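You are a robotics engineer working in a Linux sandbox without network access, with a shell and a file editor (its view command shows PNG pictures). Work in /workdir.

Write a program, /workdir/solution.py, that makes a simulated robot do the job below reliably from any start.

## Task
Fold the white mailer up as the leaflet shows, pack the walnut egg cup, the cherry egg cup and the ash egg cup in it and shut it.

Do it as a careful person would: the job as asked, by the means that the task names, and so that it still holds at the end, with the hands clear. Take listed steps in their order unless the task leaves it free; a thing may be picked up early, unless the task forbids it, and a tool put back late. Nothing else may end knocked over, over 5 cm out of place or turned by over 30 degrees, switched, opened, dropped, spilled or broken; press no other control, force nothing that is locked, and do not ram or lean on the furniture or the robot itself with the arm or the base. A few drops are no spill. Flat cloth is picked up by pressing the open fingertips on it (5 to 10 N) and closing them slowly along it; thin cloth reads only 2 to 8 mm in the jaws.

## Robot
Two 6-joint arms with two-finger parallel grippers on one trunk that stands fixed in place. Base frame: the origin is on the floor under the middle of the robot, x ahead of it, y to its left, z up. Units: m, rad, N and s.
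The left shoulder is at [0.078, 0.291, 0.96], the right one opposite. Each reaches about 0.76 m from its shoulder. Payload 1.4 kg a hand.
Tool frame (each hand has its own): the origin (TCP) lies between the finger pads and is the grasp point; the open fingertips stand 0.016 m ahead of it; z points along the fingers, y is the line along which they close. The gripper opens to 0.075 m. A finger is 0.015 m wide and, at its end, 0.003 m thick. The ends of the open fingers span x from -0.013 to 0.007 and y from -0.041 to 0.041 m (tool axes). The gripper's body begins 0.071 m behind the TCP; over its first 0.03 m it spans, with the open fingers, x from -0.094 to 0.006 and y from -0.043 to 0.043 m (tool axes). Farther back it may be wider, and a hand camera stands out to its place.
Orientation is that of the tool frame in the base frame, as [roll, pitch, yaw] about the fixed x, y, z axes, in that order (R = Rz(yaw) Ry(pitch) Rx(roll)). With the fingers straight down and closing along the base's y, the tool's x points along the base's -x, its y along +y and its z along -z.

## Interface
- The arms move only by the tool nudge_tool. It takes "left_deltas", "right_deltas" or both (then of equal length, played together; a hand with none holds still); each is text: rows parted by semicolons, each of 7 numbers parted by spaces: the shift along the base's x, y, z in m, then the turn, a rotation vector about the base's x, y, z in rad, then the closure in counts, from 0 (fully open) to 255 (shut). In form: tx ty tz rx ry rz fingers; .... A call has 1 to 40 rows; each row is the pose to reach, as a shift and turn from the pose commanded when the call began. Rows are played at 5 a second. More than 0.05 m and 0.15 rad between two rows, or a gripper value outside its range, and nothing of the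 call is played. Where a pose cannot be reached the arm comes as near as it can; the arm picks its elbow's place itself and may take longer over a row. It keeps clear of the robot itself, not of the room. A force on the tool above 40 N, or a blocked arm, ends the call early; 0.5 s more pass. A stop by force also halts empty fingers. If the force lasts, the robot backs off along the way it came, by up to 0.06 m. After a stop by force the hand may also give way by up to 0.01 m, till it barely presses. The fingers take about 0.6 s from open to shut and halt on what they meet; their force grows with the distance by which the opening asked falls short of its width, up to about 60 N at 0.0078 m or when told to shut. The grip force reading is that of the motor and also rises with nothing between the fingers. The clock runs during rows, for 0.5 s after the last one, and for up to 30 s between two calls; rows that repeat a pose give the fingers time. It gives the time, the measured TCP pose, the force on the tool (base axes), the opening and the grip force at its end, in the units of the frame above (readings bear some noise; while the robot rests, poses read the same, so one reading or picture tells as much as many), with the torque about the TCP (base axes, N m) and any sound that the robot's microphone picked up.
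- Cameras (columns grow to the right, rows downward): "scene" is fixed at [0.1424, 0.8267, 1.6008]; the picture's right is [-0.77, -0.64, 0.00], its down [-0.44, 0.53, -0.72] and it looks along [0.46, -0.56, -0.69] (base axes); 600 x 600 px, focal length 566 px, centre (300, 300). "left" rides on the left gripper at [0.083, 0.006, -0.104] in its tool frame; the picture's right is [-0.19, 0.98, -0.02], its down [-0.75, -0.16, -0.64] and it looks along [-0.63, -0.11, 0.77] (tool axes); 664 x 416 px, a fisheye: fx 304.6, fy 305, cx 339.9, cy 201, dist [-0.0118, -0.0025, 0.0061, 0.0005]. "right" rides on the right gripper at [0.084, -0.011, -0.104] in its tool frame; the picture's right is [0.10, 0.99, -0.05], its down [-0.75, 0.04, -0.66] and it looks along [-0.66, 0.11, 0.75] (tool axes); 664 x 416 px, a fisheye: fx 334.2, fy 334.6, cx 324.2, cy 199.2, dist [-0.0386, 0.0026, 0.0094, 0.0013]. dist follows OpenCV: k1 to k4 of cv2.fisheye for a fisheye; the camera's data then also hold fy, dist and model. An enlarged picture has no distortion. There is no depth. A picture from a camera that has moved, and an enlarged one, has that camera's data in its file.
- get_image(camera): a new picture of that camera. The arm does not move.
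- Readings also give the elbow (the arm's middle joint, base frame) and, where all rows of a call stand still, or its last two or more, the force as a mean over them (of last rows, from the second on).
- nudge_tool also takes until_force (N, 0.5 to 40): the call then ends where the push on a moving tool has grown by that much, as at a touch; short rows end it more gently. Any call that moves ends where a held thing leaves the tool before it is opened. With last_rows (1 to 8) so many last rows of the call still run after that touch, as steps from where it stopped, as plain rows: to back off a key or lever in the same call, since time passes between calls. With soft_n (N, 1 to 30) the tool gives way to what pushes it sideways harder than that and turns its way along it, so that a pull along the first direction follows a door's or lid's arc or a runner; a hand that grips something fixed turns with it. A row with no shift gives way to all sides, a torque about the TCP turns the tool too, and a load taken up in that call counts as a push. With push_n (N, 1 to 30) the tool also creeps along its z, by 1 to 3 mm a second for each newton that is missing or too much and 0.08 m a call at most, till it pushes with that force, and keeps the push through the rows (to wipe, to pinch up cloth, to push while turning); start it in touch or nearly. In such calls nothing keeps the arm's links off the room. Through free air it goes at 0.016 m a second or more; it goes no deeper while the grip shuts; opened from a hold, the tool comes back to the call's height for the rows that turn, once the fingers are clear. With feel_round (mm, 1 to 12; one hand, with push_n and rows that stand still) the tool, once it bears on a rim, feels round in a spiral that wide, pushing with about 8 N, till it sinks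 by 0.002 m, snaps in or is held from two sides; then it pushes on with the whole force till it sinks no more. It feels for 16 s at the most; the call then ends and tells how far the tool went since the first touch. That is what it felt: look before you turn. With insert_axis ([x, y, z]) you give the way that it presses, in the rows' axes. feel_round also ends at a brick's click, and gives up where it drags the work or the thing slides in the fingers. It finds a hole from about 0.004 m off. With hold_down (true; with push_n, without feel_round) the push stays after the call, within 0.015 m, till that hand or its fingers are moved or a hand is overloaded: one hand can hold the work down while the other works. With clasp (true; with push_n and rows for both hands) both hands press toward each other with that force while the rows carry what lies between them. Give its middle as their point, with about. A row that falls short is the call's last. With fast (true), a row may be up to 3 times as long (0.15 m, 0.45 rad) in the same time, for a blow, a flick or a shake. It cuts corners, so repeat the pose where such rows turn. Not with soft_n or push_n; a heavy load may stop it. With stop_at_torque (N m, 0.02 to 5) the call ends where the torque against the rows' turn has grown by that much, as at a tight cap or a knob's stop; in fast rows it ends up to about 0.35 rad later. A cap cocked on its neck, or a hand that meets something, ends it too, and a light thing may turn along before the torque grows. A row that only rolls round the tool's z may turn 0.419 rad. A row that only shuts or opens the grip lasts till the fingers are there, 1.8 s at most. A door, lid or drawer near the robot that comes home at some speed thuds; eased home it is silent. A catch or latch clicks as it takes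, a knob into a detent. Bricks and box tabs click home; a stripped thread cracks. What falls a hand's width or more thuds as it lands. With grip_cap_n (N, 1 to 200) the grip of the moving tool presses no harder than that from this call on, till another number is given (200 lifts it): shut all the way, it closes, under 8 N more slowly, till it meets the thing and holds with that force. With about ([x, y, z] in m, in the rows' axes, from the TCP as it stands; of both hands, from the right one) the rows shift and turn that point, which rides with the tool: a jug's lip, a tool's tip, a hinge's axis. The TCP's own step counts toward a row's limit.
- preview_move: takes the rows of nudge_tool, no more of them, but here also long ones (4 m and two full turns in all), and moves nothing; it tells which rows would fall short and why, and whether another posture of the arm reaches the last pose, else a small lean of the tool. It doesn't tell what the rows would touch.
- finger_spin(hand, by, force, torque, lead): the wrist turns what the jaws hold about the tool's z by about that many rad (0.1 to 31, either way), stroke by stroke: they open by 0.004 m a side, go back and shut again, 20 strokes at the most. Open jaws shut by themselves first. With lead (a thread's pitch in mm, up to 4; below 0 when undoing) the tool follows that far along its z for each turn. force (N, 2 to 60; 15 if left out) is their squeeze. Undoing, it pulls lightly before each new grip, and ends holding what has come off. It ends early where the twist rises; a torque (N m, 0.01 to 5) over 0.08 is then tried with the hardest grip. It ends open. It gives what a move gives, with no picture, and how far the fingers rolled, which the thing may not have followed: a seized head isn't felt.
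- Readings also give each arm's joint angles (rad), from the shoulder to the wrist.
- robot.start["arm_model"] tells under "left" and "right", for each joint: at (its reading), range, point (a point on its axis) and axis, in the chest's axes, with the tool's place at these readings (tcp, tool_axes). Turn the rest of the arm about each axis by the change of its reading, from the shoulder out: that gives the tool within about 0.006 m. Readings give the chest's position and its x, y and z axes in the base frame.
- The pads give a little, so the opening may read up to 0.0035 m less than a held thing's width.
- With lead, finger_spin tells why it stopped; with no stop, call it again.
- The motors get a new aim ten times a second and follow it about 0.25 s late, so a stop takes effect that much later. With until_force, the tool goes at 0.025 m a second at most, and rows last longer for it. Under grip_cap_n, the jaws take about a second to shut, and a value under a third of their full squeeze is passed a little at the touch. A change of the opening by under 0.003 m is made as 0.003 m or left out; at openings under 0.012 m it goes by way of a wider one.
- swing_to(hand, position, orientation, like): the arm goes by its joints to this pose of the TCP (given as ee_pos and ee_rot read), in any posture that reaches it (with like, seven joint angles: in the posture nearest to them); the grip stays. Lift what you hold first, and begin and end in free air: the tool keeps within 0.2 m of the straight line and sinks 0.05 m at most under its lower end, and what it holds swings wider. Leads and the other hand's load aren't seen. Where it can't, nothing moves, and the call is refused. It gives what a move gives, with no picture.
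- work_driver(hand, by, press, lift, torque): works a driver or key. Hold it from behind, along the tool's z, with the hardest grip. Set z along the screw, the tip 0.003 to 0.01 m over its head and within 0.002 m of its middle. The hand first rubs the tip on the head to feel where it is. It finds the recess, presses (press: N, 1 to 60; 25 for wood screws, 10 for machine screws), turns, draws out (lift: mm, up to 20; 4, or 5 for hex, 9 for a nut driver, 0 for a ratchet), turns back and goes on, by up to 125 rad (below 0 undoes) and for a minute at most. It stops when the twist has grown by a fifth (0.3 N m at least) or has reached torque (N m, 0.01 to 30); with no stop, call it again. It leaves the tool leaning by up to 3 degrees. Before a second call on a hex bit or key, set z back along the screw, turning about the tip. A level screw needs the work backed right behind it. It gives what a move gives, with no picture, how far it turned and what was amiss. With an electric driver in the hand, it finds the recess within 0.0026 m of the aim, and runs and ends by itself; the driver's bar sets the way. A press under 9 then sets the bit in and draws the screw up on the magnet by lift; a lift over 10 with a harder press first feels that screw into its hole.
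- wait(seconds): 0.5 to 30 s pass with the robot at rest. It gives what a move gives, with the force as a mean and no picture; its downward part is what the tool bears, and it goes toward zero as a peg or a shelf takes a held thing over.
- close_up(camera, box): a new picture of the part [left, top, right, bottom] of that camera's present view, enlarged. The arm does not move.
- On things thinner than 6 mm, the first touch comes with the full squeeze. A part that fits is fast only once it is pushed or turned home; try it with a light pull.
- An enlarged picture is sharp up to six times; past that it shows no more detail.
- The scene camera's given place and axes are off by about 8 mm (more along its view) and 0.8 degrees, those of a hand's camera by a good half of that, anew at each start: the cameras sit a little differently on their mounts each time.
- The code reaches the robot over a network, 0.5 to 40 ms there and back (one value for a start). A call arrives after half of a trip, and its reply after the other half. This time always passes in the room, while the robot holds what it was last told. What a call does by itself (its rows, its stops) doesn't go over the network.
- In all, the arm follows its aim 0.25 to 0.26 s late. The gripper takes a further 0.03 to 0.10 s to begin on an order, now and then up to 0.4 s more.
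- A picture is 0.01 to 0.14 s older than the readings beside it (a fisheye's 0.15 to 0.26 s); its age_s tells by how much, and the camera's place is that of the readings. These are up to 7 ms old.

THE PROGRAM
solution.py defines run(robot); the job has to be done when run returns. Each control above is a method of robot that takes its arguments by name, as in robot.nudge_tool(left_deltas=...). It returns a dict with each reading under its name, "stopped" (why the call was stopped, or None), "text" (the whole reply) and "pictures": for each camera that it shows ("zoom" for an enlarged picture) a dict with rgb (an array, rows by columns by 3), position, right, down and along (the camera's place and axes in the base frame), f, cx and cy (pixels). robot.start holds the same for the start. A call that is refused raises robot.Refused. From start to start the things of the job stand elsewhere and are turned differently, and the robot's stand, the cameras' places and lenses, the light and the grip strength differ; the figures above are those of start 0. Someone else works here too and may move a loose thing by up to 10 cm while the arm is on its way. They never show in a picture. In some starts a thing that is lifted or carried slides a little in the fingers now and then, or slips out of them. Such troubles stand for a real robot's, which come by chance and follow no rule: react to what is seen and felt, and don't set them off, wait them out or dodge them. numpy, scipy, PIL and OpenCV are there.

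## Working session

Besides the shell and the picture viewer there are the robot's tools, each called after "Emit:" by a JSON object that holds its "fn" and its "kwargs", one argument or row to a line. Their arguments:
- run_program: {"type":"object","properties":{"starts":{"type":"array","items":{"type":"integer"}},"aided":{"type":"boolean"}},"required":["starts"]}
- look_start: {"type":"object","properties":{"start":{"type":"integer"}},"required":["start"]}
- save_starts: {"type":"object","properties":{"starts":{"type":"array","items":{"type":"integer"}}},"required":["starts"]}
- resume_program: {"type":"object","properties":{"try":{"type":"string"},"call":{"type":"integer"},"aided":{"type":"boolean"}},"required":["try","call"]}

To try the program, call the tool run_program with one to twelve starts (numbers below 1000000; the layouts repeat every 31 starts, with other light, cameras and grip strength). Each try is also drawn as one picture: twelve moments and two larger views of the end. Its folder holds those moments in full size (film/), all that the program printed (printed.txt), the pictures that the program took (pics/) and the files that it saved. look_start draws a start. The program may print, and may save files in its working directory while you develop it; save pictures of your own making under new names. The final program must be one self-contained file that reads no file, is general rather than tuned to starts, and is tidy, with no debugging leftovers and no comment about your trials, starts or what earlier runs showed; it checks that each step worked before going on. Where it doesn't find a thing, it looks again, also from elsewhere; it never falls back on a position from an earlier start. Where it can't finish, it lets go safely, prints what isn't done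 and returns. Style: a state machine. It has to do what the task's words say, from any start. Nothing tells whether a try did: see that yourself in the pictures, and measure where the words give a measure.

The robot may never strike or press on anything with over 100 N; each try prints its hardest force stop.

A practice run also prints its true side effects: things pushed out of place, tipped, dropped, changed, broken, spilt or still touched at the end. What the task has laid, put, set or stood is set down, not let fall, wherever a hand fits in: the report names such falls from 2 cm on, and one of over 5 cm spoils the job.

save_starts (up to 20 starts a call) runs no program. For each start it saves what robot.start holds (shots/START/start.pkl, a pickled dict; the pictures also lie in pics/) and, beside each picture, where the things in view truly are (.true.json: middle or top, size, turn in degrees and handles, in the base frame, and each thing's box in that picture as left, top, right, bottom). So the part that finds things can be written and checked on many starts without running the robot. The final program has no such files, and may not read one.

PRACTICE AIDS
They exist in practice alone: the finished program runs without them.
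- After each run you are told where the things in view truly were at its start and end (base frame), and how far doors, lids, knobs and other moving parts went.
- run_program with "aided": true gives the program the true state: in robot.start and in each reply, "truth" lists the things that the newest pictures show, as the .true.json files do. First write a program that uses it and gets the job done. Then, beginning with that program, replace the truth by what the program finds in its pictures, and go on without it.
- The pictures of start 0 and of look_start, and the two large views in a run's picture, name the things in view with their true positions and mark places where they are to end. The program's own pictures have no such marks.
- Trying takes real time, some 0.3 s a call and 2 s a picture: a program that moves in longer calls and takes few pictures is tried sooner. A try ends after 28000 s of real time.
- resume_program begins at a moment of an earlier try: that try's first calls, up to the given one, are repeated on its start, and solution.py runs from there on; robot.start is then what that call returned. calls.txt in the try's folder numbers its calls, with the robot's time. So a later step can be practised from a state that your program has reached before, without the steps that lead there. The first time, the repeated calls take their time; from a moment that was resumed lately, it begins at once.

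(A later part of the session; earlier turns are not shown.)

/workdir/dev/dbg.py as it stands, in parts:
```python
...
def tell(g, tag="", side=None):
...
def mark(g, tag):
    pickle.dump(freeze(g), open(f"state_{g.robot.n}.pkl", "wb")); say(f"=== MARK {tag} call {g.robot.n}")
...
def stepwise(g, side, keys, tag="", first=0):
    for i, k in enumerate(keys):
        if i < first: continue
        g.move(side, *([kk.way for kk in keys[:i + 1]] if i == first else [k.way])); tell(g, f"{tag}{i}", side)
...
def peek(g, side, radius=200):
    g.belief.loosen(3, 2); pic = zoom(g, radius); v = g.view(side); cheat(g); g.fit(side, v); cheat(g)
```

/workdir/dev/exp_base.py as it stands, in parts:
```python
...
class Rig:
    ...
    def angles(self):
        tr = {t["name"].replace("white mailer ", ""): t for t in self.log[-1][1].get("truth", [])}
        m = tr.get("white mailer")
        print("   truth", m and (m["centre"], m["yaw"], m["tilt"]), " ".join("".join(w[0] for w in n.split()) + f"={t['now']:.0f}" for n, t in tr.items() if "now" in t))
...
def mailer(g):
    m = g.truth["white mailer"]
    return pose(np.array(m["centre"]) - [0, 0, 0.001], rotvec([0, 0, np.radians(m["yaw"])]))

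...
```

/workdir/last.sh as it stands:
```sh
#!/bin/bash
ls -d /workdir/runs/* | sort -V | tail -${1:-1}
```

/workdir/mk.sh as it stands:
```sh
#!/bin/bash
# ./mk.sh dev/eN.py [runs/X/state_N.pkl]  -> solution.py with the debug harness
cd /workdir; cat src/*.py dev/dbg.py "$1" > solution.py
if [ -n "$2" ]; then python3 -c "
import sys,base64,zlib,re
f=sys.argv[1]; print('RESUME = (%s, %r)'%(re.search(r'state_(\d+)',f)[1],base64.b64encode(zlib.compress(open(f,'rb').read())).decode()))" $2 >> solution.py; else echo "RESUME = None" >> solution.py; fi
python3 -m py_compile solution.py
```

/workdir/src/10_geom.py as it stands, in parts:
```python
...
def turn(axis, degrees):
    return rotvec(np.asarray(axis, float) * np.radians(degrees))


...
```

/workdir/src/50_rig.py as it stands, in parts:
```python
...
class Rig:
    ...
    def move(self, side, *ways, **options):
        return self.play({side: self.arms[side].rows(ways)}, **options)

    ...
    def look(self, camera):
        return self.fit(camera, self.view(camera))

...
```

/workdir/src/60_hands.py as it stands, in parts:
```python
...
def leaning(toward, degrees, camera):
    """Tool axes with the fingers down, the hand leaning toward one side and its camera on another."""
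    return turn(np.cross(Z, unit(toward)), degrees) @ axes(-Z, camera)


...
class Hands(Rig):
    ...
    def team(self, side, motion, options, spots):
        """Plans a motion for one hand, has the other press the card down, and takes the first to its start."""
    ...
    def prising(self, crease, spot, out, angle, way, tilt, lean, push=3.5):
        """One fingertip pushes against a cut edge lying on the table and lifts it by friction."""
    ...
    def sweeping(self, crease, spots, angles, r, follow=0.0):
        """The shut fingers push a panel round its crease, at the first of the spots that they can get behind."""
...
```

```bash
cd /workdir && cat src/60_hands.py src/70_job.py dev/dbg.py dev/x1.py dev/x2.py
```

```text
# ---------------------------------------------------------------- what the hands can do

Key = namedtuple("Key", "way mailer touching")
Plan = namedtuple("Plan", "margin option q swept")


def leaning(toward, degrees, camera):
    """Tool axes with the fingers down, the hand leaning toward one side and its camera on another."""
    return turn(np.cross(Z, unit(toward)), degrees) @ axes(-Z, camera)


def tip_at(point, r, tip=TIP):
    return pose(point - r @ tip, r)


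def backed(mailer, name, spot, r):
    """The shut hand (axes r) with its tip behind a spot of a panel, moved off until it just touches; and how far."""
    placed = mailer.placement(name)
    tool = tip_at(apply(placed, [spot[0], spot[1], 0]), r)
    skin = apply(invert(placed) @ tool, FINGER_SKIN)
    under = panel_at(skin)
    depth = skin[(under >= 0) & CARRIED[name][under], 2].max(initial=0)
    return shifted(tool, -depth * placed[:3, 2]), depth


class Hands(Rig):
    ENOUGH = 8.0

    def rate(self, side, keys, option=None):
        """How much room an arm has all through a motion; None if it can't make it."""
        arm, q, margin, swept, first = self.arms[side], None, 99.0, [], None
        for way, mailer, touching in keys:
            q = self.posture(side, way.pose, q)
            if q is None:
                return None
            loaded = q + arm.give(q, np.array(way.force, float))
            if (loaded < arm.chain.limits[:, 0]).any() or (loaded > arm.chain.limits[:, 1]).any():
                return None
            first = q if first is None else first
            balls = arm.chain.balls(q, way.gap)
            margin = min(margin, self.room(balls) - 4, ball_gap(balls, mailer.balls(touching)) + 4,
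                         ball_gap(balls[balls[:, 3] > 10.5], mailer.balls()))
            swept.append(balls)
        return Plan(margin, option, first, np.vstack(swept))

    def plans(self, side, motion, options, others=None, count=1):
        """The first options under which a motion has room enough, else the roomiest."""
        found = []
        for option in options:
            plan = self.rate(side, motion(*option), option)
            if plan and others is not None:
                plan = plan._replace(margin=min(plan.margin, ball_gap(plan.swept, others) - 10))
            found += [plan] if plan else []
            if sum(p.margin >= self.ENOUGH for p in found) >= count:
                break
        return sorted(found, key=lambda p: -min(p.margin, self.ENOUGH))[:count]

    def park(self, side):
        self.let_go(side)
        spot = [290, -SIGN[side] * 520, self.mailer.frame[2, 3] + 230]
        self.travel(side, self.posture(side, pose(spot, leaning(-X, 15, -X))), self.arms[side].gap)

    def vantage(self, side, target, worth, ranges=(190, 330)):
        """Takes a hand to where worth(view, q) is highest among random views of a target."""
        arm, best = self.arms[side], None
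        card, other = self.mailer.balls(), self.arms[OTHER[side]].balls()
        view = View(self.first_pictures[side])
        for _ in range(150):
            lean, roll = self.random.uniform(0, 360, 2)
            r = leaning(turn(Z, lean) @ X, self.random.uniform(0, 60), turn(Z, roll) @ X)
            sight = r @ arm.mount[:3, :3] @ unit([self.random.uniform(-0.3, 0.3), -0.25, 1])
            tool = tip_at(target - self.random.uniform(*ranges) * sight, r, arm.mount[:3, 3])
            q = self.posture(side, tool) if tool[2, 3] > self.mailer.frame[2, 3] + 50 + self.caution else None
            if q is None:
                continue
            balls = arm.chain.balls(q, OPEN)
            if min(self.room(balls), ball_gap(balls, card), ball_gap(balls, other) - 10) > 15 + self.caution:
                view.put(tool @ arm.mount, np.vstack([balls, other]))
                value = worth(view, q)
                best = (value, q) if best is None or value > best[0] else best
        if best is None:
            raise Trouble(f"the {side} hand finds no place to look from")
        self.travel(side, best[1], OPEN)

    def pressing(self, side, spot, toward, lean, camera, force=18):
        """The shut fingertips pressing on a spot of the flat card."""
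        outward = X * SIGN[side]
        r = leaning(turn(Z, -SIGN[side] * toward) @ outward, lean, turn(Z, -SIGN[side] * camera) @ outward)
        corner = TIP + X * 6 * np.clip(-8 * r[2, 0], -1, 1)
        tool = self.mailer.frame @ tip_at([*spot, CARD], r, corner)
        return [Way(shifted(tool, Z * 70), pace=25), Way(shifted(tool, Z * 10), pace=15), Way(tool, pace=5),
                Way(tool, force=-Z * force)]

    def press_options(self, spots):
        return [(spot, toward, lean, camera) for lean in (25, 38, 12) for spot in spots
                for toward in (30, 0, 65, -30) for camera in (90, 45, 0, 135, 180)]

    def hold(self, side, plan):
        self.let_go(side)
        self.travel(side, plan.q, 0)
        ways = self.pressing(side, *plan.option)
        self.move(side, *ways[:2])
        self.settle(side, 2.5)
        self.move(side, *ways[2:])
        self.holding[side] = plan.option

    def let_go(self, side):
        if self.holding.pop(side, None):
            arm = self.arms[side]
            self.move(side, Way(arm.tool()), Way(shifted(arm.tool(), Z * 15)), Way(shifted(arm.tool(), Z * 70), pace=20))

    def team(self, side, motion, options, spots):
        """Plans a motion for one hand, has the other press the card down, and takes the first to its start."""
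        helper, best = OTHER[side], None
        for work in self.plans(side, motion, options, count=4):
            states = [key.mailer for key in motion(*work.option)]

            def press(*option):
                ways = self.pressing(helper, *option)
                return [Key(ways[0], states[0], ())] + [Key(ways[-1], state, ()) for state in states[::-2]]

            kept = [self.holding[helper]] if helper in self.holding and self.holding[helper][0] in spots else []
            for held in self.plans(helper, press, kept + self.press_options(spots), work.swept):
                if best is None or min(work.margin, held.margin) > best[0]:
                    best = min(work.margin, held.margin), work, held
            if best and best[0] >= min(self.ENOUGH, work.margin):
                break
        if best is None or best[0] < -4:
            raise Trouble("the arms have no room for a fold")
        _, work, held = best
        self.let_go(side)
        if self.holding.get(helper) != held.option:
            if ball_gap(self.arms[side].balls(), held.swept) < 25:
                self.park(side)
            self.hold(helper, held)
        self.travel(side, work.q, motion(*work.option)[0].way.gap)
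        self.settle(side)
        return work.option

    def prising(self, crease, spot, out, angle, way, tilt, lean, push=3.5):
        """One fingertip pushes against a cut edge lying on the table and lifts it by friction."""
        gap, along = 40.0, way * np.cross(out, Z)
        r = turn(np.cross(Z, out), lean) @ leaning(along, tilt, along)
        corner = TIP + [6 * np.sign(tilt), gap / 2 * np.sign(r[:, 1] @ out), 0]
        frame, panel, edge = self.mailer.frame, PANELS[crease], np.array([*spot, 1.0]) - 1.5 * out
        touching = [name for name in NAMES if CARRIED[crease][NAMES.index(name)]]

        def key(point, force, pace, degrees=0.0):
            return Key(Way(frame @ tip_at(point, r, corner), gap, frame[:3, :3] @ force, pace),
                       self.mailer.folded({crease: degrees}), touching)

        keys = [key(edge + 8 * out + 20 * Z, 0 * Z, 15), key(edge + 8 * out, 0 * Z, 5), key(edge + 8 * out, -3.5 * Z, 4),
                key(edge, -3.5 * Z - 1.5 * out, 4), key(edge, -3 * Z - (push + 1.5) * out, 4),
                key(edge, -Z - (push + 0.5) * out, 2), key(edge, -push * out, 2)]
        for degrees in np.linspace(0, angle, 5)[1:]:
            swing = about(panel.at, turn(panel.axis, degrees))
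            keys.append(key(apply(swing, edge), swing[:3, :3] @ (0.6 * Z - push * out), 4, degrees))
        last = apply(swing, edge)
        return keys + [key(last, 0 * Z, 5, angle), key(apply(swing, edge + 22 * out), 0 * Z, 8, angle - 20)]

    def sweeping(self, crease, spots, angles, r, follow=0.0):
        """The shut fingers push a panel round its crease, at the first of the spots that they can get behind."""
        frame, panel, keys = self.mailer.frame, PANELS[crease], []
        touching = [name for name in NAMES if CARRIED[crease][NAMES.index(name)]]
        axis = self.mailer.placement(crease)[:3, :3] @ panel.axis
        for angle in angles:
            state, turned = self.mailer.folded({crease: angle}), turn(axis, follow * (angle - 90)) @ frame[:3, :3] @ r
            for spot in spots:
                tool, depth = backed(state, crease, spot, turned)
                if depth < 16 and apply(tool, FINGER_SKIN)[:, 2].min() > frame[2, 3] + 3:
                    break
            tool = shifted(tool, Z * max(0, frame[2, 3] + 2 - apply(tool, FINGER_SKIN)[:, 2].min()))
            keys.append(Key(Way(tool, pace=6), state, touching))
        return keys


# ---------------------------------------------------------------- the job

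class Job(Hands):

    def calibrate_mount(self, side):
        """Finds the hand camera's true place from its own fingertips, seen against the blank."""
        arm = self.arms[side]
        tips = np.array([[6, s * (OPEN / 2 + 0.8), 16] for s in (-1, 1)])

        def worth(view, q):
            eye = view.camera[:3, 3]
            around = view.project(apply(arm.chain.forward(q)[0], tips))[:, None] + np.mgrid[-50:51:20, -50:51:20].reshape(2, -1).T
            return np.isfinite(cast(self.mailer.placements(), eye, view.rays(around.reshape(-1, 2))).min(0)).mean() \
                - 0.01 * np.linalg.norm(q - arm.q)

        for _ in range(4):
            self.vantage(side, apply(self.mailer.frame, 60 * Y), worth, (230, 300))
            view = self.view(side)
            pixels = [find_fingertip(view, p) for p in apply(arm.tool(), tips)]
            if all(p is not None for p in pixels):
                fit = least_squares(lambda d: (view.project(apply(arm.tool(), tips - d)) - pixels).ravel(), np.zeros(3))
                if np.abs(fit.fun).max() < 2.5 and np.linalg.norm(fit.x) < 32:
                    arm.mount = shifted(arm.mount, fit.x)
                    view.camera = arm.tool() @ arm.mount
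                    return view
        raise Trouble(f"the {side} camera doesn't show the fingertips")

    def calibrate(self, side):
        arm = self.arms[side]
        self.park(OTHER[side])
        good = bool(self.fit(side, self.calibrate_mount(side)))

        def worth(view, q):
            spread = self.belief.expect(side, arm.chain.sensitivity(q), arm.chain.forward(q)[0][:3, 3])[1]
            return np.linalg.slogdet(spread)[1] + min(len(Outline(view, self.mailer).index), 330) / 15

        for _ in range(9):
            self.vantage(side, apply(self.mailer.frame, 20 * Y), worth)
            good += bool(self.look(side))
            if good == 5:
                return
        raise Trouble(f"the {side} camera doesn't show the mailer")


# ---- development harness
import pickle, time, os, builtins, traceback
np.set_printoptions(precision=1, suppress=True, linewidth=200)
_out = open("out.txt", "w")
def say(*a): builtins.print(*a, file=_out, flush=True)
LONG = {"front": "front wall", "back": "back wall", "lid": "lid", "tuck": "tuck flap"}
for _s in SIDES: LONG.update({_s + " front ear": _s + " front ear", _s + " back ear": _s + " back ear", _s + " outer": _s + " outer wall", _s + " top": _s + " wall top", _s + " inner": _s + " inner wall", _s + " wing": _s + " lid wing"})
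def short(n): return n if " " not in n else "".join(w[0] for w in n.split())
class Spy:
    def __init__(self, robot):
        self.r, self.start, self.Refused, self.n, self.last, self.truth, self.age = robot, robot.start, robot.Refused, 0, robot.start, {}, {}
        self.note(robot.start)
    def note(self, r):
        for t in r.get("truth") or []:
            n = t["name"].replace("white mailer ", ""); self.truth[n] = t; self.age[n] = self.n
    def __getattr__(self, name):
        def call(**kw):
            r = getattr(self.r, name)(**kw); self.n += 1; self.last = r; self.note(r)
            odd = [l[-170:] for l in r["text"].split("\n") if any(w in l for w in ("reach", "sound", "heard", "click", "thud", "stopped", "blocked"))]
            if odd: say("   !!", self.n, *odd)
            return r
        return call
def tell(g, tag="", side=None):
    r = g.robot; m = r.truth.get("white mailer"); f = g.mailer.frame; s = ""
    if side:
        a = g.arms[side]; s = f"{side[0]} tip={apply(invert(f) @ a.tool(), TIP)} aim={apply(invert(f) @ a.aimed(), TIP)} F={(f[:3,:3].T @ a.force).round(0)} o={a.opening:.0f} "
    if m: s += f"box={(np.array(m['centre']) * 1000).round().astype(int)},{m['yaw']:.0f},{m['tilt']} "
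    if not side: s += f"est={f[:3,3]},{g.mailer.yaw():.1f} "
    for n in NAMES[1:]:
        t = r.truth.get(LONG[n]); fresh = t is not None and r.age[LONG[n]] >= r.n - 1; e = g.mailer.angles[n]
        key = (round(t['now']) if fresh else None, None if side else round(e))
        old = g.__dict__.setdefault("told", {}).get(n, (0, 0))
        if any(k is not None and abs(k - o) > 1 for k, o in zip(key, old)) or (fresh and not side and abs(t['now'] - e) > 3):
            s += f" {short(n)}=" + (f"{t['now']:.0f}" if fresh else "?") + ("" if side else f"/{e:.0f}" + (f"~{g.doubt[n]:.0f}" if g.doubt[n] > 2 else ""))
            g.told[n] = tuple(o if k is None else k for k, o in zip(key, old))
    say(f"[{r.n}] {tag} {s}")
def overlay(view, mailer, name):
    im = cv2.resize(view.rgb[:, :, ::-1].astype(np.uint8), None, fx=1, fy=1)
    o = Outline(view, mailer)
    for p, w in zip(o.pixel, o.found()):
        cv2.circle(im, tuple(np.round(p * 8).astype(int)), 6, (0, 200, 0) if w > .4 else (0, 0, 255), -1, cv2.LINE_AA, 3)
    cv2.imwrite(name + ".jpg", im, [cv2.IMWRITE_JPEG_QUALITY, 92])
_fit = Rig.fit
def _spy_fit(self, camera, view):
    name = f"v{self.robot.n:03d}{camera[0]}"
    pickle.dump(dict(camera=camera, view={k: (v.astype(np.uint8) if k == "rgb" else v) for k, v in view.__dict__.items() if k != "pale"}, state=freeze(self), truth=self.robot.truth, age={k: self.robot.n - v for k, v in self.robot.age.items()}), open(name + ".pkl", "wb"))
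    t0 = time.time(); fit = _fit(self, camera, view)
    overlay(view, self.mailer, name)
    tell(self, f"look {camera[0]} " + (f"{fit.found.mean():.2f}x{len(fit.found)}" if fit else "FAILED") + f" {time.time()-t0:.1f}s")
    return fit
Rig.fit = _spy_fit
def freeze(g):
    d = {k: v for k, v in g.__dict__.items() if k not in ("robot", "arms", "belief", "mailer", "heard")}
    d["first_pictures"] = {c: {**p, "rgb": np.shape(p["rgb"])} for c, p in g.first_pictures.items()}
    return dict(rest=d, mean=g.belief.mean, cover=g.belief.cover, angles=g.mailer.angles,
                arms={s: {k: v for k, v in a.__dict__.items() if k not in ("chain", "nominal")} for s, a in g.arms.items()},
                chains={s: a.nominal.__dict__ for s, a in g.arms.items()})
def thaw(cls, robot, d):
    g = cls.__new__(cls); g.__dict__.update(d["rest"]); g.robot, g.heard, g.belief, g.arms = robot, "", Belief(), {}
    g.belief.mean, g.belief.cover = d["mean"].copy(), d["cover"].copy(); g.mailer = Mailer(g.belief.frame(), d["angles"])
    for s in SIDES:
        a = g.arms[s] = Arm.__new__(Arm); a.__dict__.update(d["arms"][s]); a.nominal = Chain.__new__(Chain); a.nominal.__dict__.update(d["chains"][s])
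    g.recalibrate()
    g.first_pictures = {c: {**p, "rgb": np.zeros(p["rgb"], np.uint8)} for c, p in g.first_pictures.items()}
    return g
def mark(g, tag):
    pickle.dump(freeze(g), open(f"state_{g.robot.n}.pkl", "wb")); say(f"=== MARK {tag} call {g.robot.n}")
def zoom(g, radius=190, height=50):
    v = View(g.first_pictures["scene"]); v.camera = moved(v.given, g.belief["scene"]); p = g.mailer.frame[:3, 3] + Z * height
    c = v.project(p); h = v.focal[0] * radius / np.linalg.norm(p - v.camera[:3, 3]); c = np.clip(c, h, 600 - h)
    pic = g.robot.close_up(camera="scene", box=[int(c[0] - h), int(c[1] - h), int(c[0] + h), int(c[1] + h)])["pictures"]["zoom"]
    cv2.imwrite(f"z{g.robot.n:03d}.jpg", np.asarray(pic["rgb"])[:, :, ::-1])
    return pic

_plans = Hands.plans
def _spy_plans(self, side, motion, options, others=None, count=1):
    t0 = time.time(); r = _plans(self, side, motion, options, others, count)
    if VERBOSE: say("     plan", side[0], [(round(p.margin), tuple(o for o in p.option if not isinstance(o, np.ndarray))) for p in r[:2]], f"{time.time()-t0:.1f}s")
    return r
Hands.plans = _spy_plans
VERBOSE = True
def stepwise(g, side, keys, tag="", first=0):
    for i, k in enumerate(keys):
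        if i < first: continue
        g.move(side, *([kk.way for kk in keys[:i + 1]] if i == first else [k.way])); tell(g, f"{tag}{i}", side)
def run(robot):
    spy = Spy(robot)
    if RESUME:
        import base64, zlib
        g = thaw(Job, spy, pickle.loads(zlib.decompress(base64.b64decode(RESUME[1])))); spy.n = RESUME[0]
    else:
        g = Job(spy)
    try:
        experiment(g)
    except Exception:
        say(traceback.format_exc()[-700:])
    if g.mailer: mark(g, "end")
def begin(g):
    m = g.robot.truth["white mailer"]
    g.belief.put(pose(np.array(m["centre"]) * 1000 + [10, -15, 3], turn(Z, m["yaw"] + 2))); g.mailer = Mailer(g.belief.frame())
    f = pose(np.array(m["centre"]) * 1000)
    g.things = np.array([[*apply(f, [x, s * y, z]), 40] for s in (-1, 1) for y in (205, 260, 320, 380) for x, z in ((235, 0), (270, 70), (305, 140), (340, 220))])
    for s in SIDES:
        g.calibrate(s); say("mount", g.arms[s].mount[:3, 3])
    g.caution = 0
    mark(g, "calibrated")

def cheat(g):
    r = g.robot
    g.expect({n: r.truth[LONG[n]]["now"] for n in NAMES[1:] if LONG[n] in r.truth and r.age[LONG[n]] >= r.n - 2}, 1.0)
def peek(g, side, radius=200):
    g.belief.loosen(3, 2); pic = zoom(g, radius); v = g.view(side); cheat(g); g.fit(side, v); cheat(g)
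def experiment(g):
    motion = lambda *o: g.prising("back", (-128.6, 185), -X, 45, *o)
    o = g.team("left", motion, [(-1, t, 8, 2.5) for t in (12, 25, 35, 42)], [(40, 30), (40, 0), (40, -30), (65, -20)])
    g.look("left")
    stepwise(g, "left", motion(*o), "prise", 5)
    peek(g, "left")
    if g.mailer.angles["back"] < 8: return
    mark(g, "prised")
    for target in (70, 100, 115):
        a0 = g.mailer.angles["back"]
        motion = lambda lean, tilt, follow: g.sweeping("back", [(-100, 175), (-112, 180)], np.linspace(a0 - 8, target, 4), turn(X, -tilt) @ leaning(-X, lean, X), follow)
        o = g.team("left", motion, [(l, t, f) for f in (0.25, 0.5, 0) for l in (55, 40, 70, 30) for t in (0, 15, -15)], [(40, 30), (40, 0), (40, -30), (65, -20), (130, 0)])
        stepwise(g, "left", motion(*o), "sweep", 1)
        g.move("left", motion(*o)[0].way); tell(g, "back", "left")
        peek(g, "left")
VERBOSE = False
def trial(g, side, tilt, lean, gap, steps, spot=(-202.3, 0), out=-X, way=-1, names=("left outer wall", "left wall top", "left inner wall")):
    along = way * np.cross(out, Z)
    r = turn(np.cross(Z, out), lean) @ leaning(along, tilt, along)
    corner = TIP + [6 * np.sign(tilt), gap / 2 * np.sign(r[:, 1] @ out), 0]; edge = np.array([*spot, 0.]); a = g.arms[side]
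    W = lambda p, f, pace=4: Way(g.mailer.frame @ tip_at(p, r, corner), gap, g.mailer.frame[:3, :3] @ (f + 0 * Z), pace)
    def at():
        p = apply(invert(g.mailer.frame) @ a.tool(), corner) - edge; return f"({-p@out:.1f},{p[2]:.1f},F{(g.mailer.frame[:3,:3].T@a.force)@out:.0f})"
    g.move(side, W(edge + 15 * out + 20 * Z, 0, 15)); g.settle(side); _fit(g, side, g.view(side))
    s = f"tilt {tilt} lean {lean} gap {gap}: "
    for d, h, down, push in steps:
        g.move(side, W(edge - d * out + h * Z, -push * out - down * Z))
        if h != 8: s += at() + "/".join(f"{g.robot.truth[n]['now']:.1f}" for n in names) + " "
    say(s)
    g.move(side, W(edge + 14 * Z, 0), W(edge + 12 * out + 20 * Z, 0, 10))

def experiment(g):
    motion = lambda *o: g.prising("back", (-128.6, 185), -X, 10, *o)
    o = g.team("left", motion, [(-1, 25, 7)], [(40, 30)])
    for push in (3, 5):
        steps = [(-6, 8, 0, 0), (-6, 1, 2, 0), (0, 1, 1, 2), (0, 1, 1, push), (0, 1, 0, push), (0, 4, 0, push), (0, 7, 0, push), (0, 12, 0, push), (0, 18, 0, push)]
        trial(g, "left", 25, 8, 40, steps, (-128.6, 190), names=("back wall", "left lid wing"))
        trial(g, "left", 35, 8, 40, steps, (-79, 250), names=("back wall", "left lid wing"))
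        trial(g, "left", 10, 8, 40, steps, (-143, 85), names=("back wall", "left back ear"))
```

View /workdir/start0/pics/000_scene.png

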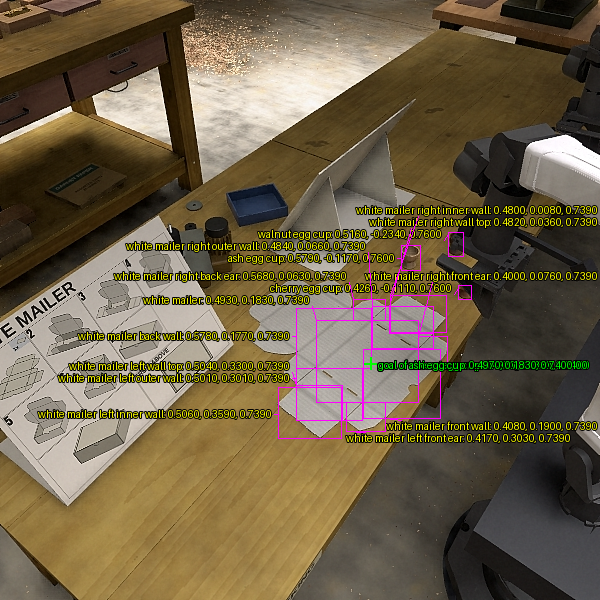

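```bash
cd /workdir && ls runs shots tmp | head -120; cat runs/020*/out.txt; cat dev/lib.py; cat tmp/mont.py; cat tmp/top.py
```

```text
runs:
002_start0
003_start0
004_start0
005_start7
006_start7
007_start7
008_start7
009_start7
010_start7
011_start9
012_start9
013_start0
014_start0
014_start7
015_start13
016_start13
017_start13
018_start13
019_start13
020_start13

shots:
0
1
10
11
12
13
14
15
2
3
4
5
6
7
8
9

tmp:
avg.npy
cal.pkl
cal1.py
cal2.py
cal3.py
cal4.py
cal5.py
cal6.py
cal7.py
chk_balls.py
fitk.py
lag.py
m.png
mont.py
state_24.pkl
texts.py
tips.py
tips2.py
top.py
     plan l [(17, (-1, 12, 8, 2.5)), (40, (-1, 25, 8, 2.5))] 0.1s
     plan r [(18, ((40, 30), 30, 25, 90))] 0.0s
[29] look l 0.97x115 0.1s box=[410  18 746],-72,0 est=[408.   23.7 742.6],-71.2 
[30] prise5 l tip=[-106.3  190.2    6.4] aim=[-107.5  190.9    5. ] F=[-2. -1.  2.] o=40 box=[410  18 746],-73,0 
[31] prise6 l tip=[-106.2  190.2    7.4] aim=[-107.5  190.9    5. ] F=[-3.  1.  2.] o=40 box=[410  18 746],-73,0 
[32] prise7 l tip=[-92.2 191.9  34.8] aim=[-107.5  188.4   29.7] F=[ 1.  1. -1.] o=40 box=[410  18 746],-73,0 
[33] prise8 l tip=[-91.8 182.9  58.6] aim=[-107.5  181.1   53.4] F=[ 0.  2. -1.] o=40 box=[410  18 746],-73,0 
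[34] prise9 l tip=[-91.7 169.8  79.5] aim=[-107.5  169.4   75.2] F=[ 1.  0. -1.] o=40 box=[410  18 746],-73,0 
[35] prise10 l tip=[-91.9 153.1  98.9] aim=[-107.5  153.7   94.3] F=[ 0.  1. -0.] o=40 box=[410  18 746],-73,0 
[36] prise11 l tip=[-104.4  151.1   95.2] aim=[-107.5  153.7   94.3] F=[ 1.  3. -0.] o=40 box=[410  18 746],-73,0 
[37] prise12 l tip=[-129.2  153.6   93.1] aim=[-129.5  153.7   94.3] F=[1. 1. 0.] o=40 box=[410  18 746],-73,0 
[39] look l 0.98x177 0.1s box=[410  18 746],-73,0 est=[409.   25.3 742.6],-71.4 
=== MARK end call 39
"""offline access to the modules in src/"""
import sys, json, pickle, glob, os, re
for _f in sorted(glob.glob('/workdir/src/*.py')):
    exec(compile(open(_f).read(), _f, 'exec'))
np.set_printoptions(precision=2, suppress=True, linewidth=200)
def picture(f):
    f = f.replace('.png', '')
    c = json.load(open(f + '.json'))
    c['rgb'] = cv2.imread(f + '.png')[:, :, ::-1].copy()
    return c
def reading(r, s): return pose(np.array(r[s + '_ee_pos']) * 1000, Rotation.from_euler('xyz', r[s + '_ee_rot']).as_matrix())
def draw(view, mailer, scale=1, reach=3):
    im = cv2.resize(view.rgb[:, :, ::-1].astype(np.uint8), None, fx=scale, fy=scale, interpolation=cv2.INTER_CUBIC)
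    o = Outline(view, mailer)
    if len(o.index):
        d, w = o.measure(reach)
        for p, dd, ww in zip(o.pixel, d, w):
            cv2.circle(im, tuple(np.round(((p + .5) * scale - .5) * 8).astype(int)), 8, (0, 200, 0) if ww > .5 and abs(dd) < 1.5 else (0, 0, 255), -1, cv2.LINE_AA, 3)
    return im
def grid(ims, cols, out='/workdir/tmp/m.png'):
    h = max(i.shape[0] for i in ims); w = max(i.shape[1] for i in ims)
    rows = -(-len(ims) // cols)
    m = np.zeros((rows * h, cols * w, 3), np.uint8)
    for k, i in enumerate(ims):
        m[k // cols * h:k // cols * h + i.shape[0], k % cols * w:k % cols * w + i.shape[1]] = i
    cv2.imwrite(out, m)
import cv2,numpy as np,sys
def mont(files,cols,out,scale=1.0,labels=None):
    ims=[cv2.imread(f) if isinstance(f,str) else f for f in files]
    h=max(i.shape[0] for i in ims); w=max(i.shape[1] for i in ims)
    rows=(len(ims)+cols-1)//cols
    M=np.zeros((rows*h,cols*w,3),np.uint8)
    for k,i in enumerate(ims):
        i=i.copy()
        lab=labels[k] if labels else (files[k][-28:] if isinstance(files[k],str) else str(k))
        cv2.putText(i,lab,(5,20),0,0.6,(0,255,255),2)
        M[k//cols*h:k//cols*h+i.shape[0],k%cols*w:k%cols*w+i.shape[1]]=i
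    if scale!=1: M=cv2.resize(M,None,fx=scale,fy=scale,interpolation=cv2.INTER_AREA)
    cv2.imwrite(out,M)
if __name__=='__main__':
    mont(sys.argv[4:],int(sys.argv[2]),sys.argv[1],float(sys.argv[3]))
import sys; sys.path.insert(0,'dev')
from lib import *
ims=[]
for n in range(16):
    v=View(picture(f'shots/{n}/pics/000_scene')); T={}
    for c in('scene','left','right'):
        t=json.load(open(f'shots/{n}/pics/000_{c}.true.json'))
        T.update({x['name']:x for x in (t if isinstance(t,list) else t['things'])})
    m=T['white mailer']; z=m['centre'][2]*1000
    Yy,Xx=np.meshgrid(np.arange(750,-600,-3.),np.arange(1050,150,-3.))
    px=v.project(np.stack([Xx,Yy,Xx*0+z],-1)); im=v.sample(v.rgb,px)*((px>0)&(px<599)).all(-1)[...,None]
    im=np.ascontiguousarray((255*(im[...,::-1]/255)**.7).astype(np.uint8))
    P=lambda x,y:(int((750-y)/3),int((1050-x)/3))
    for k,t in T.items():
        if 'cup' in k: cv2.circle(im,P(t['centre'][0]*1000,t['centre'][1]*1000),7,(0,0,255),1)
    cv2.line(im,P(150,0),P(1050,0),(255,0,0),1); cv2.line(im,P(400,750),P(400,-600),(255,0,0),1)
    M=pose(np.array(m['centre'])*1000,turn(Z,m['yaw']))
    for p in apply(M,EDGE_POINT[EDGE_CUT])[::2]: cv2.circle(im,P(*p[:2]),0,(0,255,0),1)
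    cv2.putText(im,str(n),(5,20),0,.7,(0,255,255),2); ims.append(im)
grid(ims,4)
```

```bash
cd /workdir && cat > dev/x1.py <<'EOF'
def experiment(g):
    motion = lambda *o: g.prising("back", (-79, 246), -X, 40, *o)
    o = g.team("left", motion, [(-1, t, 8, 3) for t in (25, 35, 42)], [(40, 30), (40, 0), (40, -30), (65, -20)])
    g.look("left")
    stepwise(g, "left", motion(*o), "prise", 5)
    peek(g, "left")
    if g.mailer.angles["back"] < 8: return
    mark(g, "prised")
    for target in (70, 100, 115):
        a0 = g.mailer.angles["back"]
        motion = lambda lean, tilt, follow: g.sweeping("back", [(-100, 175), (-112, 180)], np.linspace(a0 - 8, target, 4), turn(X, -tilt) @ leaning(-X, lean, X), follow)
        o = g.team("left", motion, [(l, t, f) for f in (0.25, 0.5, 0) for l in (55, 40, 70, 30) for t in (0, 15, -15)], [(40, 30), (40, 0), (40, -30), (65, -20), (130, 0)])
        stepwise(g, "left", motion(*o), "sweep", 1)
        g.move("left", motion(*o)[0].way); tell(g, "back", "left")
        peek(g, "left")
EOF
./mk.sh dev/x1.py tmp/state_24.pkl
```

```text
(no output)
```

Emit:
{"fn": "resume_program", "kwargs": {
  "try": "015_start13",
  "call": 24,
  "aided": true
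}}

```text
start 13: the program ran to its end; ended at 112 s after 16 calls; force stops 0; side effects: order box is still touched; picture: runs/021_start13/film.png
truly, at the start (base frame, m): white mailer middle [0.41, 0.018, 0.746], turned -72.0 degrees; walnut egg cup middle [0.436, -0.306, 0.768], turned -77.0 degrees; white mailer inside top [0.414, 0.019, 0.747], turned -72.0 degrees; cherry egg cup middle [0.31, -0.228, 0.768], turned -109.0 degrees; ash egg cup middle [0.39, -0.217, 0.768], turned -77.0 degrees; white mailer front wall middle [0.329, -0.008, 0.746], turned to 0.0 degrees (shut 90.0, open 0.0); white mailer left front ear middle [0.295, 0.101, 0.746], turned to -0.0 degrees (shut 90.0, open 0.0); white mailer left outer wall middle [0.374, 0.13, 0.746], turned to 0.0 degrees (shut 90.0, open 0.0); white mailer left wall top middle [0.365, 0.158, 0.746], turned to 0.0 degrees (shut 90.0, open 0.0); white mailer right front ear middle [0.365, -0.116, 0.746], turned to -0.0 degrees (shut 90.0, open 0.0); white mailer left inner wall middle [0.356, 0.186, 0.746], turned to 0.0 degrees (shut 90.0, open 0.0); white mailer right inner wall middle [0.464, -0.15, 0.746], turned to 0.0 degrees (shut 90.0, open 0.0); white mailer right wall top middle [0.455, -0.122, 0.746], turned to 0.0 degrees (shut 90.0, open 0.0); white mailer right outer wall middle [0.446, -0.094, 0.746], turned to 0.0 degrees (shut 90.0, open 0.0); white mailer back wall middle [0.491, 0.044, 0.746], turned to -0.0 degrees (shut 90.0, open 0.0); white mailer left back ear middle [0.455, 0.152, 0.746], turned to 0.0 degrees (shut 90.0, open 0.0)
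truly, at the end (base frame, m): white mailer middle [0.411, 0.018, 0.746], turned -73.0 degrees; walnut egg cup middle [0.436, -0.306, 0.768], turned -77.0 degrees; white mailer inside top [0.415, 0.019, 0.747], turned -73.0 degrees; cherry egg cup middle [0.31, -0.228, 0.768], turned -109.0 degrees; ash egg cup middle [0.39, -0.217, 0.768], turned -77.0 degrees; white mailer back wall middle [0.493, 0.043, 0.746], turned to -0.0 degrees (shut 90.0, open 0.0); white mailer right outer wall middle [0.445, -0.095, 0.746], turned to 0.0 degrees (shut 90.0, open 0.0); white mailer right back ear middle [0.524, -0.067, 0.746], turned to 0.0 degrees (shut 90.0, open 0.0); white mailer right wall top middle [0.454, -0.123, 0.746], turned to -0.0 degrees (shut 90.0, open 0.0); white mailer front wall middle [0.329, -0.007, 0.746], turned to 0.0 degrees (shut 90.0, open 0.0); white mailer right inner wall middle [0.462, -0.151, 0.746], turned to -0.0 degrees (shut 90.0, open 0.0); white mailer right front ear middle [0.364, -0.116, 0.746], turned to 0.0 degrees (shut 90.0, open 0.0); white mailer left lid wing middle [0.546, 0.166, 0.746], turned to 0.0 degrees (shut 90.0, open 0.0); white mailer lid middle [0.573, 0.067, 0.746], turned to 0.0 degrees (shut 90.0, open 0.0); white mailer right lid wing middle [0.606, -0.03, 0.746], turned to 0.0 degrees (shut 90.0, open 0.0); white mailer left back ear middle [0.458, 0.152, 0.746], turned to 0.0 degrees (shut 90.0, open 0.0)
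truly, parts that move: white mailer front wall turns from 90 (shut) to 0 (open) degrees: 0 at the start, 0 to 0 on the way, 0 at the end; white mailer left front ear turns from 90 (shut) to 0 (open) degrees: -0 at the start, -0 to -0 on the way, -0 at the end; white mailer left outer wall turns from 90 (shut) to 0 (open) degrees: 0 at the start, 0 to 0 on the way, 0 at the end; white mailer left wall top turns from 90 (shut) to 0 (open) degrees: 0 at the start, 0 to 0 on the way, 0 at the end; white mailer right front ear turns from 90 (shut) to 0 (open) degrees: -0 at the start, -0 to -0 on the way, 0 at the end; white mailer left inner wall turns from 90 (shut) to 0 (open) degrees: 0 at the start, 0 to 0 on the way, 0 at the end; white mailer right inner wall turns from 90 (shut) to 0 (open) degrees: 0 at the start, 0 to 0 on the way, -0 at the end; white mailer right wall top turns from 90 (shut) to 0 (open) degrees: 0 at the start, 0 to 0 on the way, -0 at the end
```

```bash
cd /workdir && cat $(./last.sh)/out.txt; ls $(./last.sh)
```

```text
     plan l [(0, (-1, 42, 8, 3)), (-1, (-1, 35, 8, 3))] 0.0s
     plan r [(25, ((40, 30), 30, 25, 90))] 0.0s
[30] look l 0.96x106 0.0s box=[410  18 746],-72,0 est=[408.2  23.8 742.6],-71.2 
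[31] prise5 l tip=[-53.9 247.3   7.7] aim=[-58.3 250.4   7.8] F=[-2. -2.  3.] o=40 box=[410  18 746],-73,0 
[32] prise6 l tip=[-54.9 247.9   7.7] aim=[-58.3 250.4   7.8] F=[-3. -1.  1.] o=40 box=[410  18 746],-73,0 
[33] prise7 l tip=[-33.3 249.8  52.1] aim=[-58.3 247.6  40.3] F=[ 1.  1. -1.] o=40 box=[411  18 746],-73,0 
[34] prise8 l tip=[-33.7 240.   81.2] aim=[-58.3 239.1  71.8] F=[-0.  1. -1.] o=40 box=[411  18 746],-73,0 
[35] prise9 l tip=[-32.  225.3 111.5] aim=[-58.3 225.2 101.4] F=[1. 1. 0.] o=40 box=[411  18 746],-73,0 
[36] prise10 l tip=[-33.3 205.8 137.6] aim=[-58.3 206.4 128.1] F=[ 1.  1. -0.] o=40 box=[411  18 746],-73,0 
[37] prise11 l tip=[-53.4 203.5 127.4] aim=[-58.3 206.4 128.1] F=[ 2.  1. -0.] o=40 box=[411  18 746],-73,0 
[38] prise12 l tip=[-78.7 206.2 126.2] aim=[-80.3 206.5 128.2] F=[ 2.  2. -0.] o=40 box=[411  18 746],-73,0 
[40] look l 0.98x86 0.1s box=[411  18 746],-73,0 est=[411.4  25.1 743. ],-71.9 
=== MARK end call 40
calls.txt
film
film.png
out.txt
pics
printed.txt
solution.py
state_40.pkl
v030l.jpg
v030l.pkl
v040l.jpg
v040l.pkl
z039.jpg
```

```bash
cd /workdir
python3 tmp/top.py
```

```text
(no output)
```

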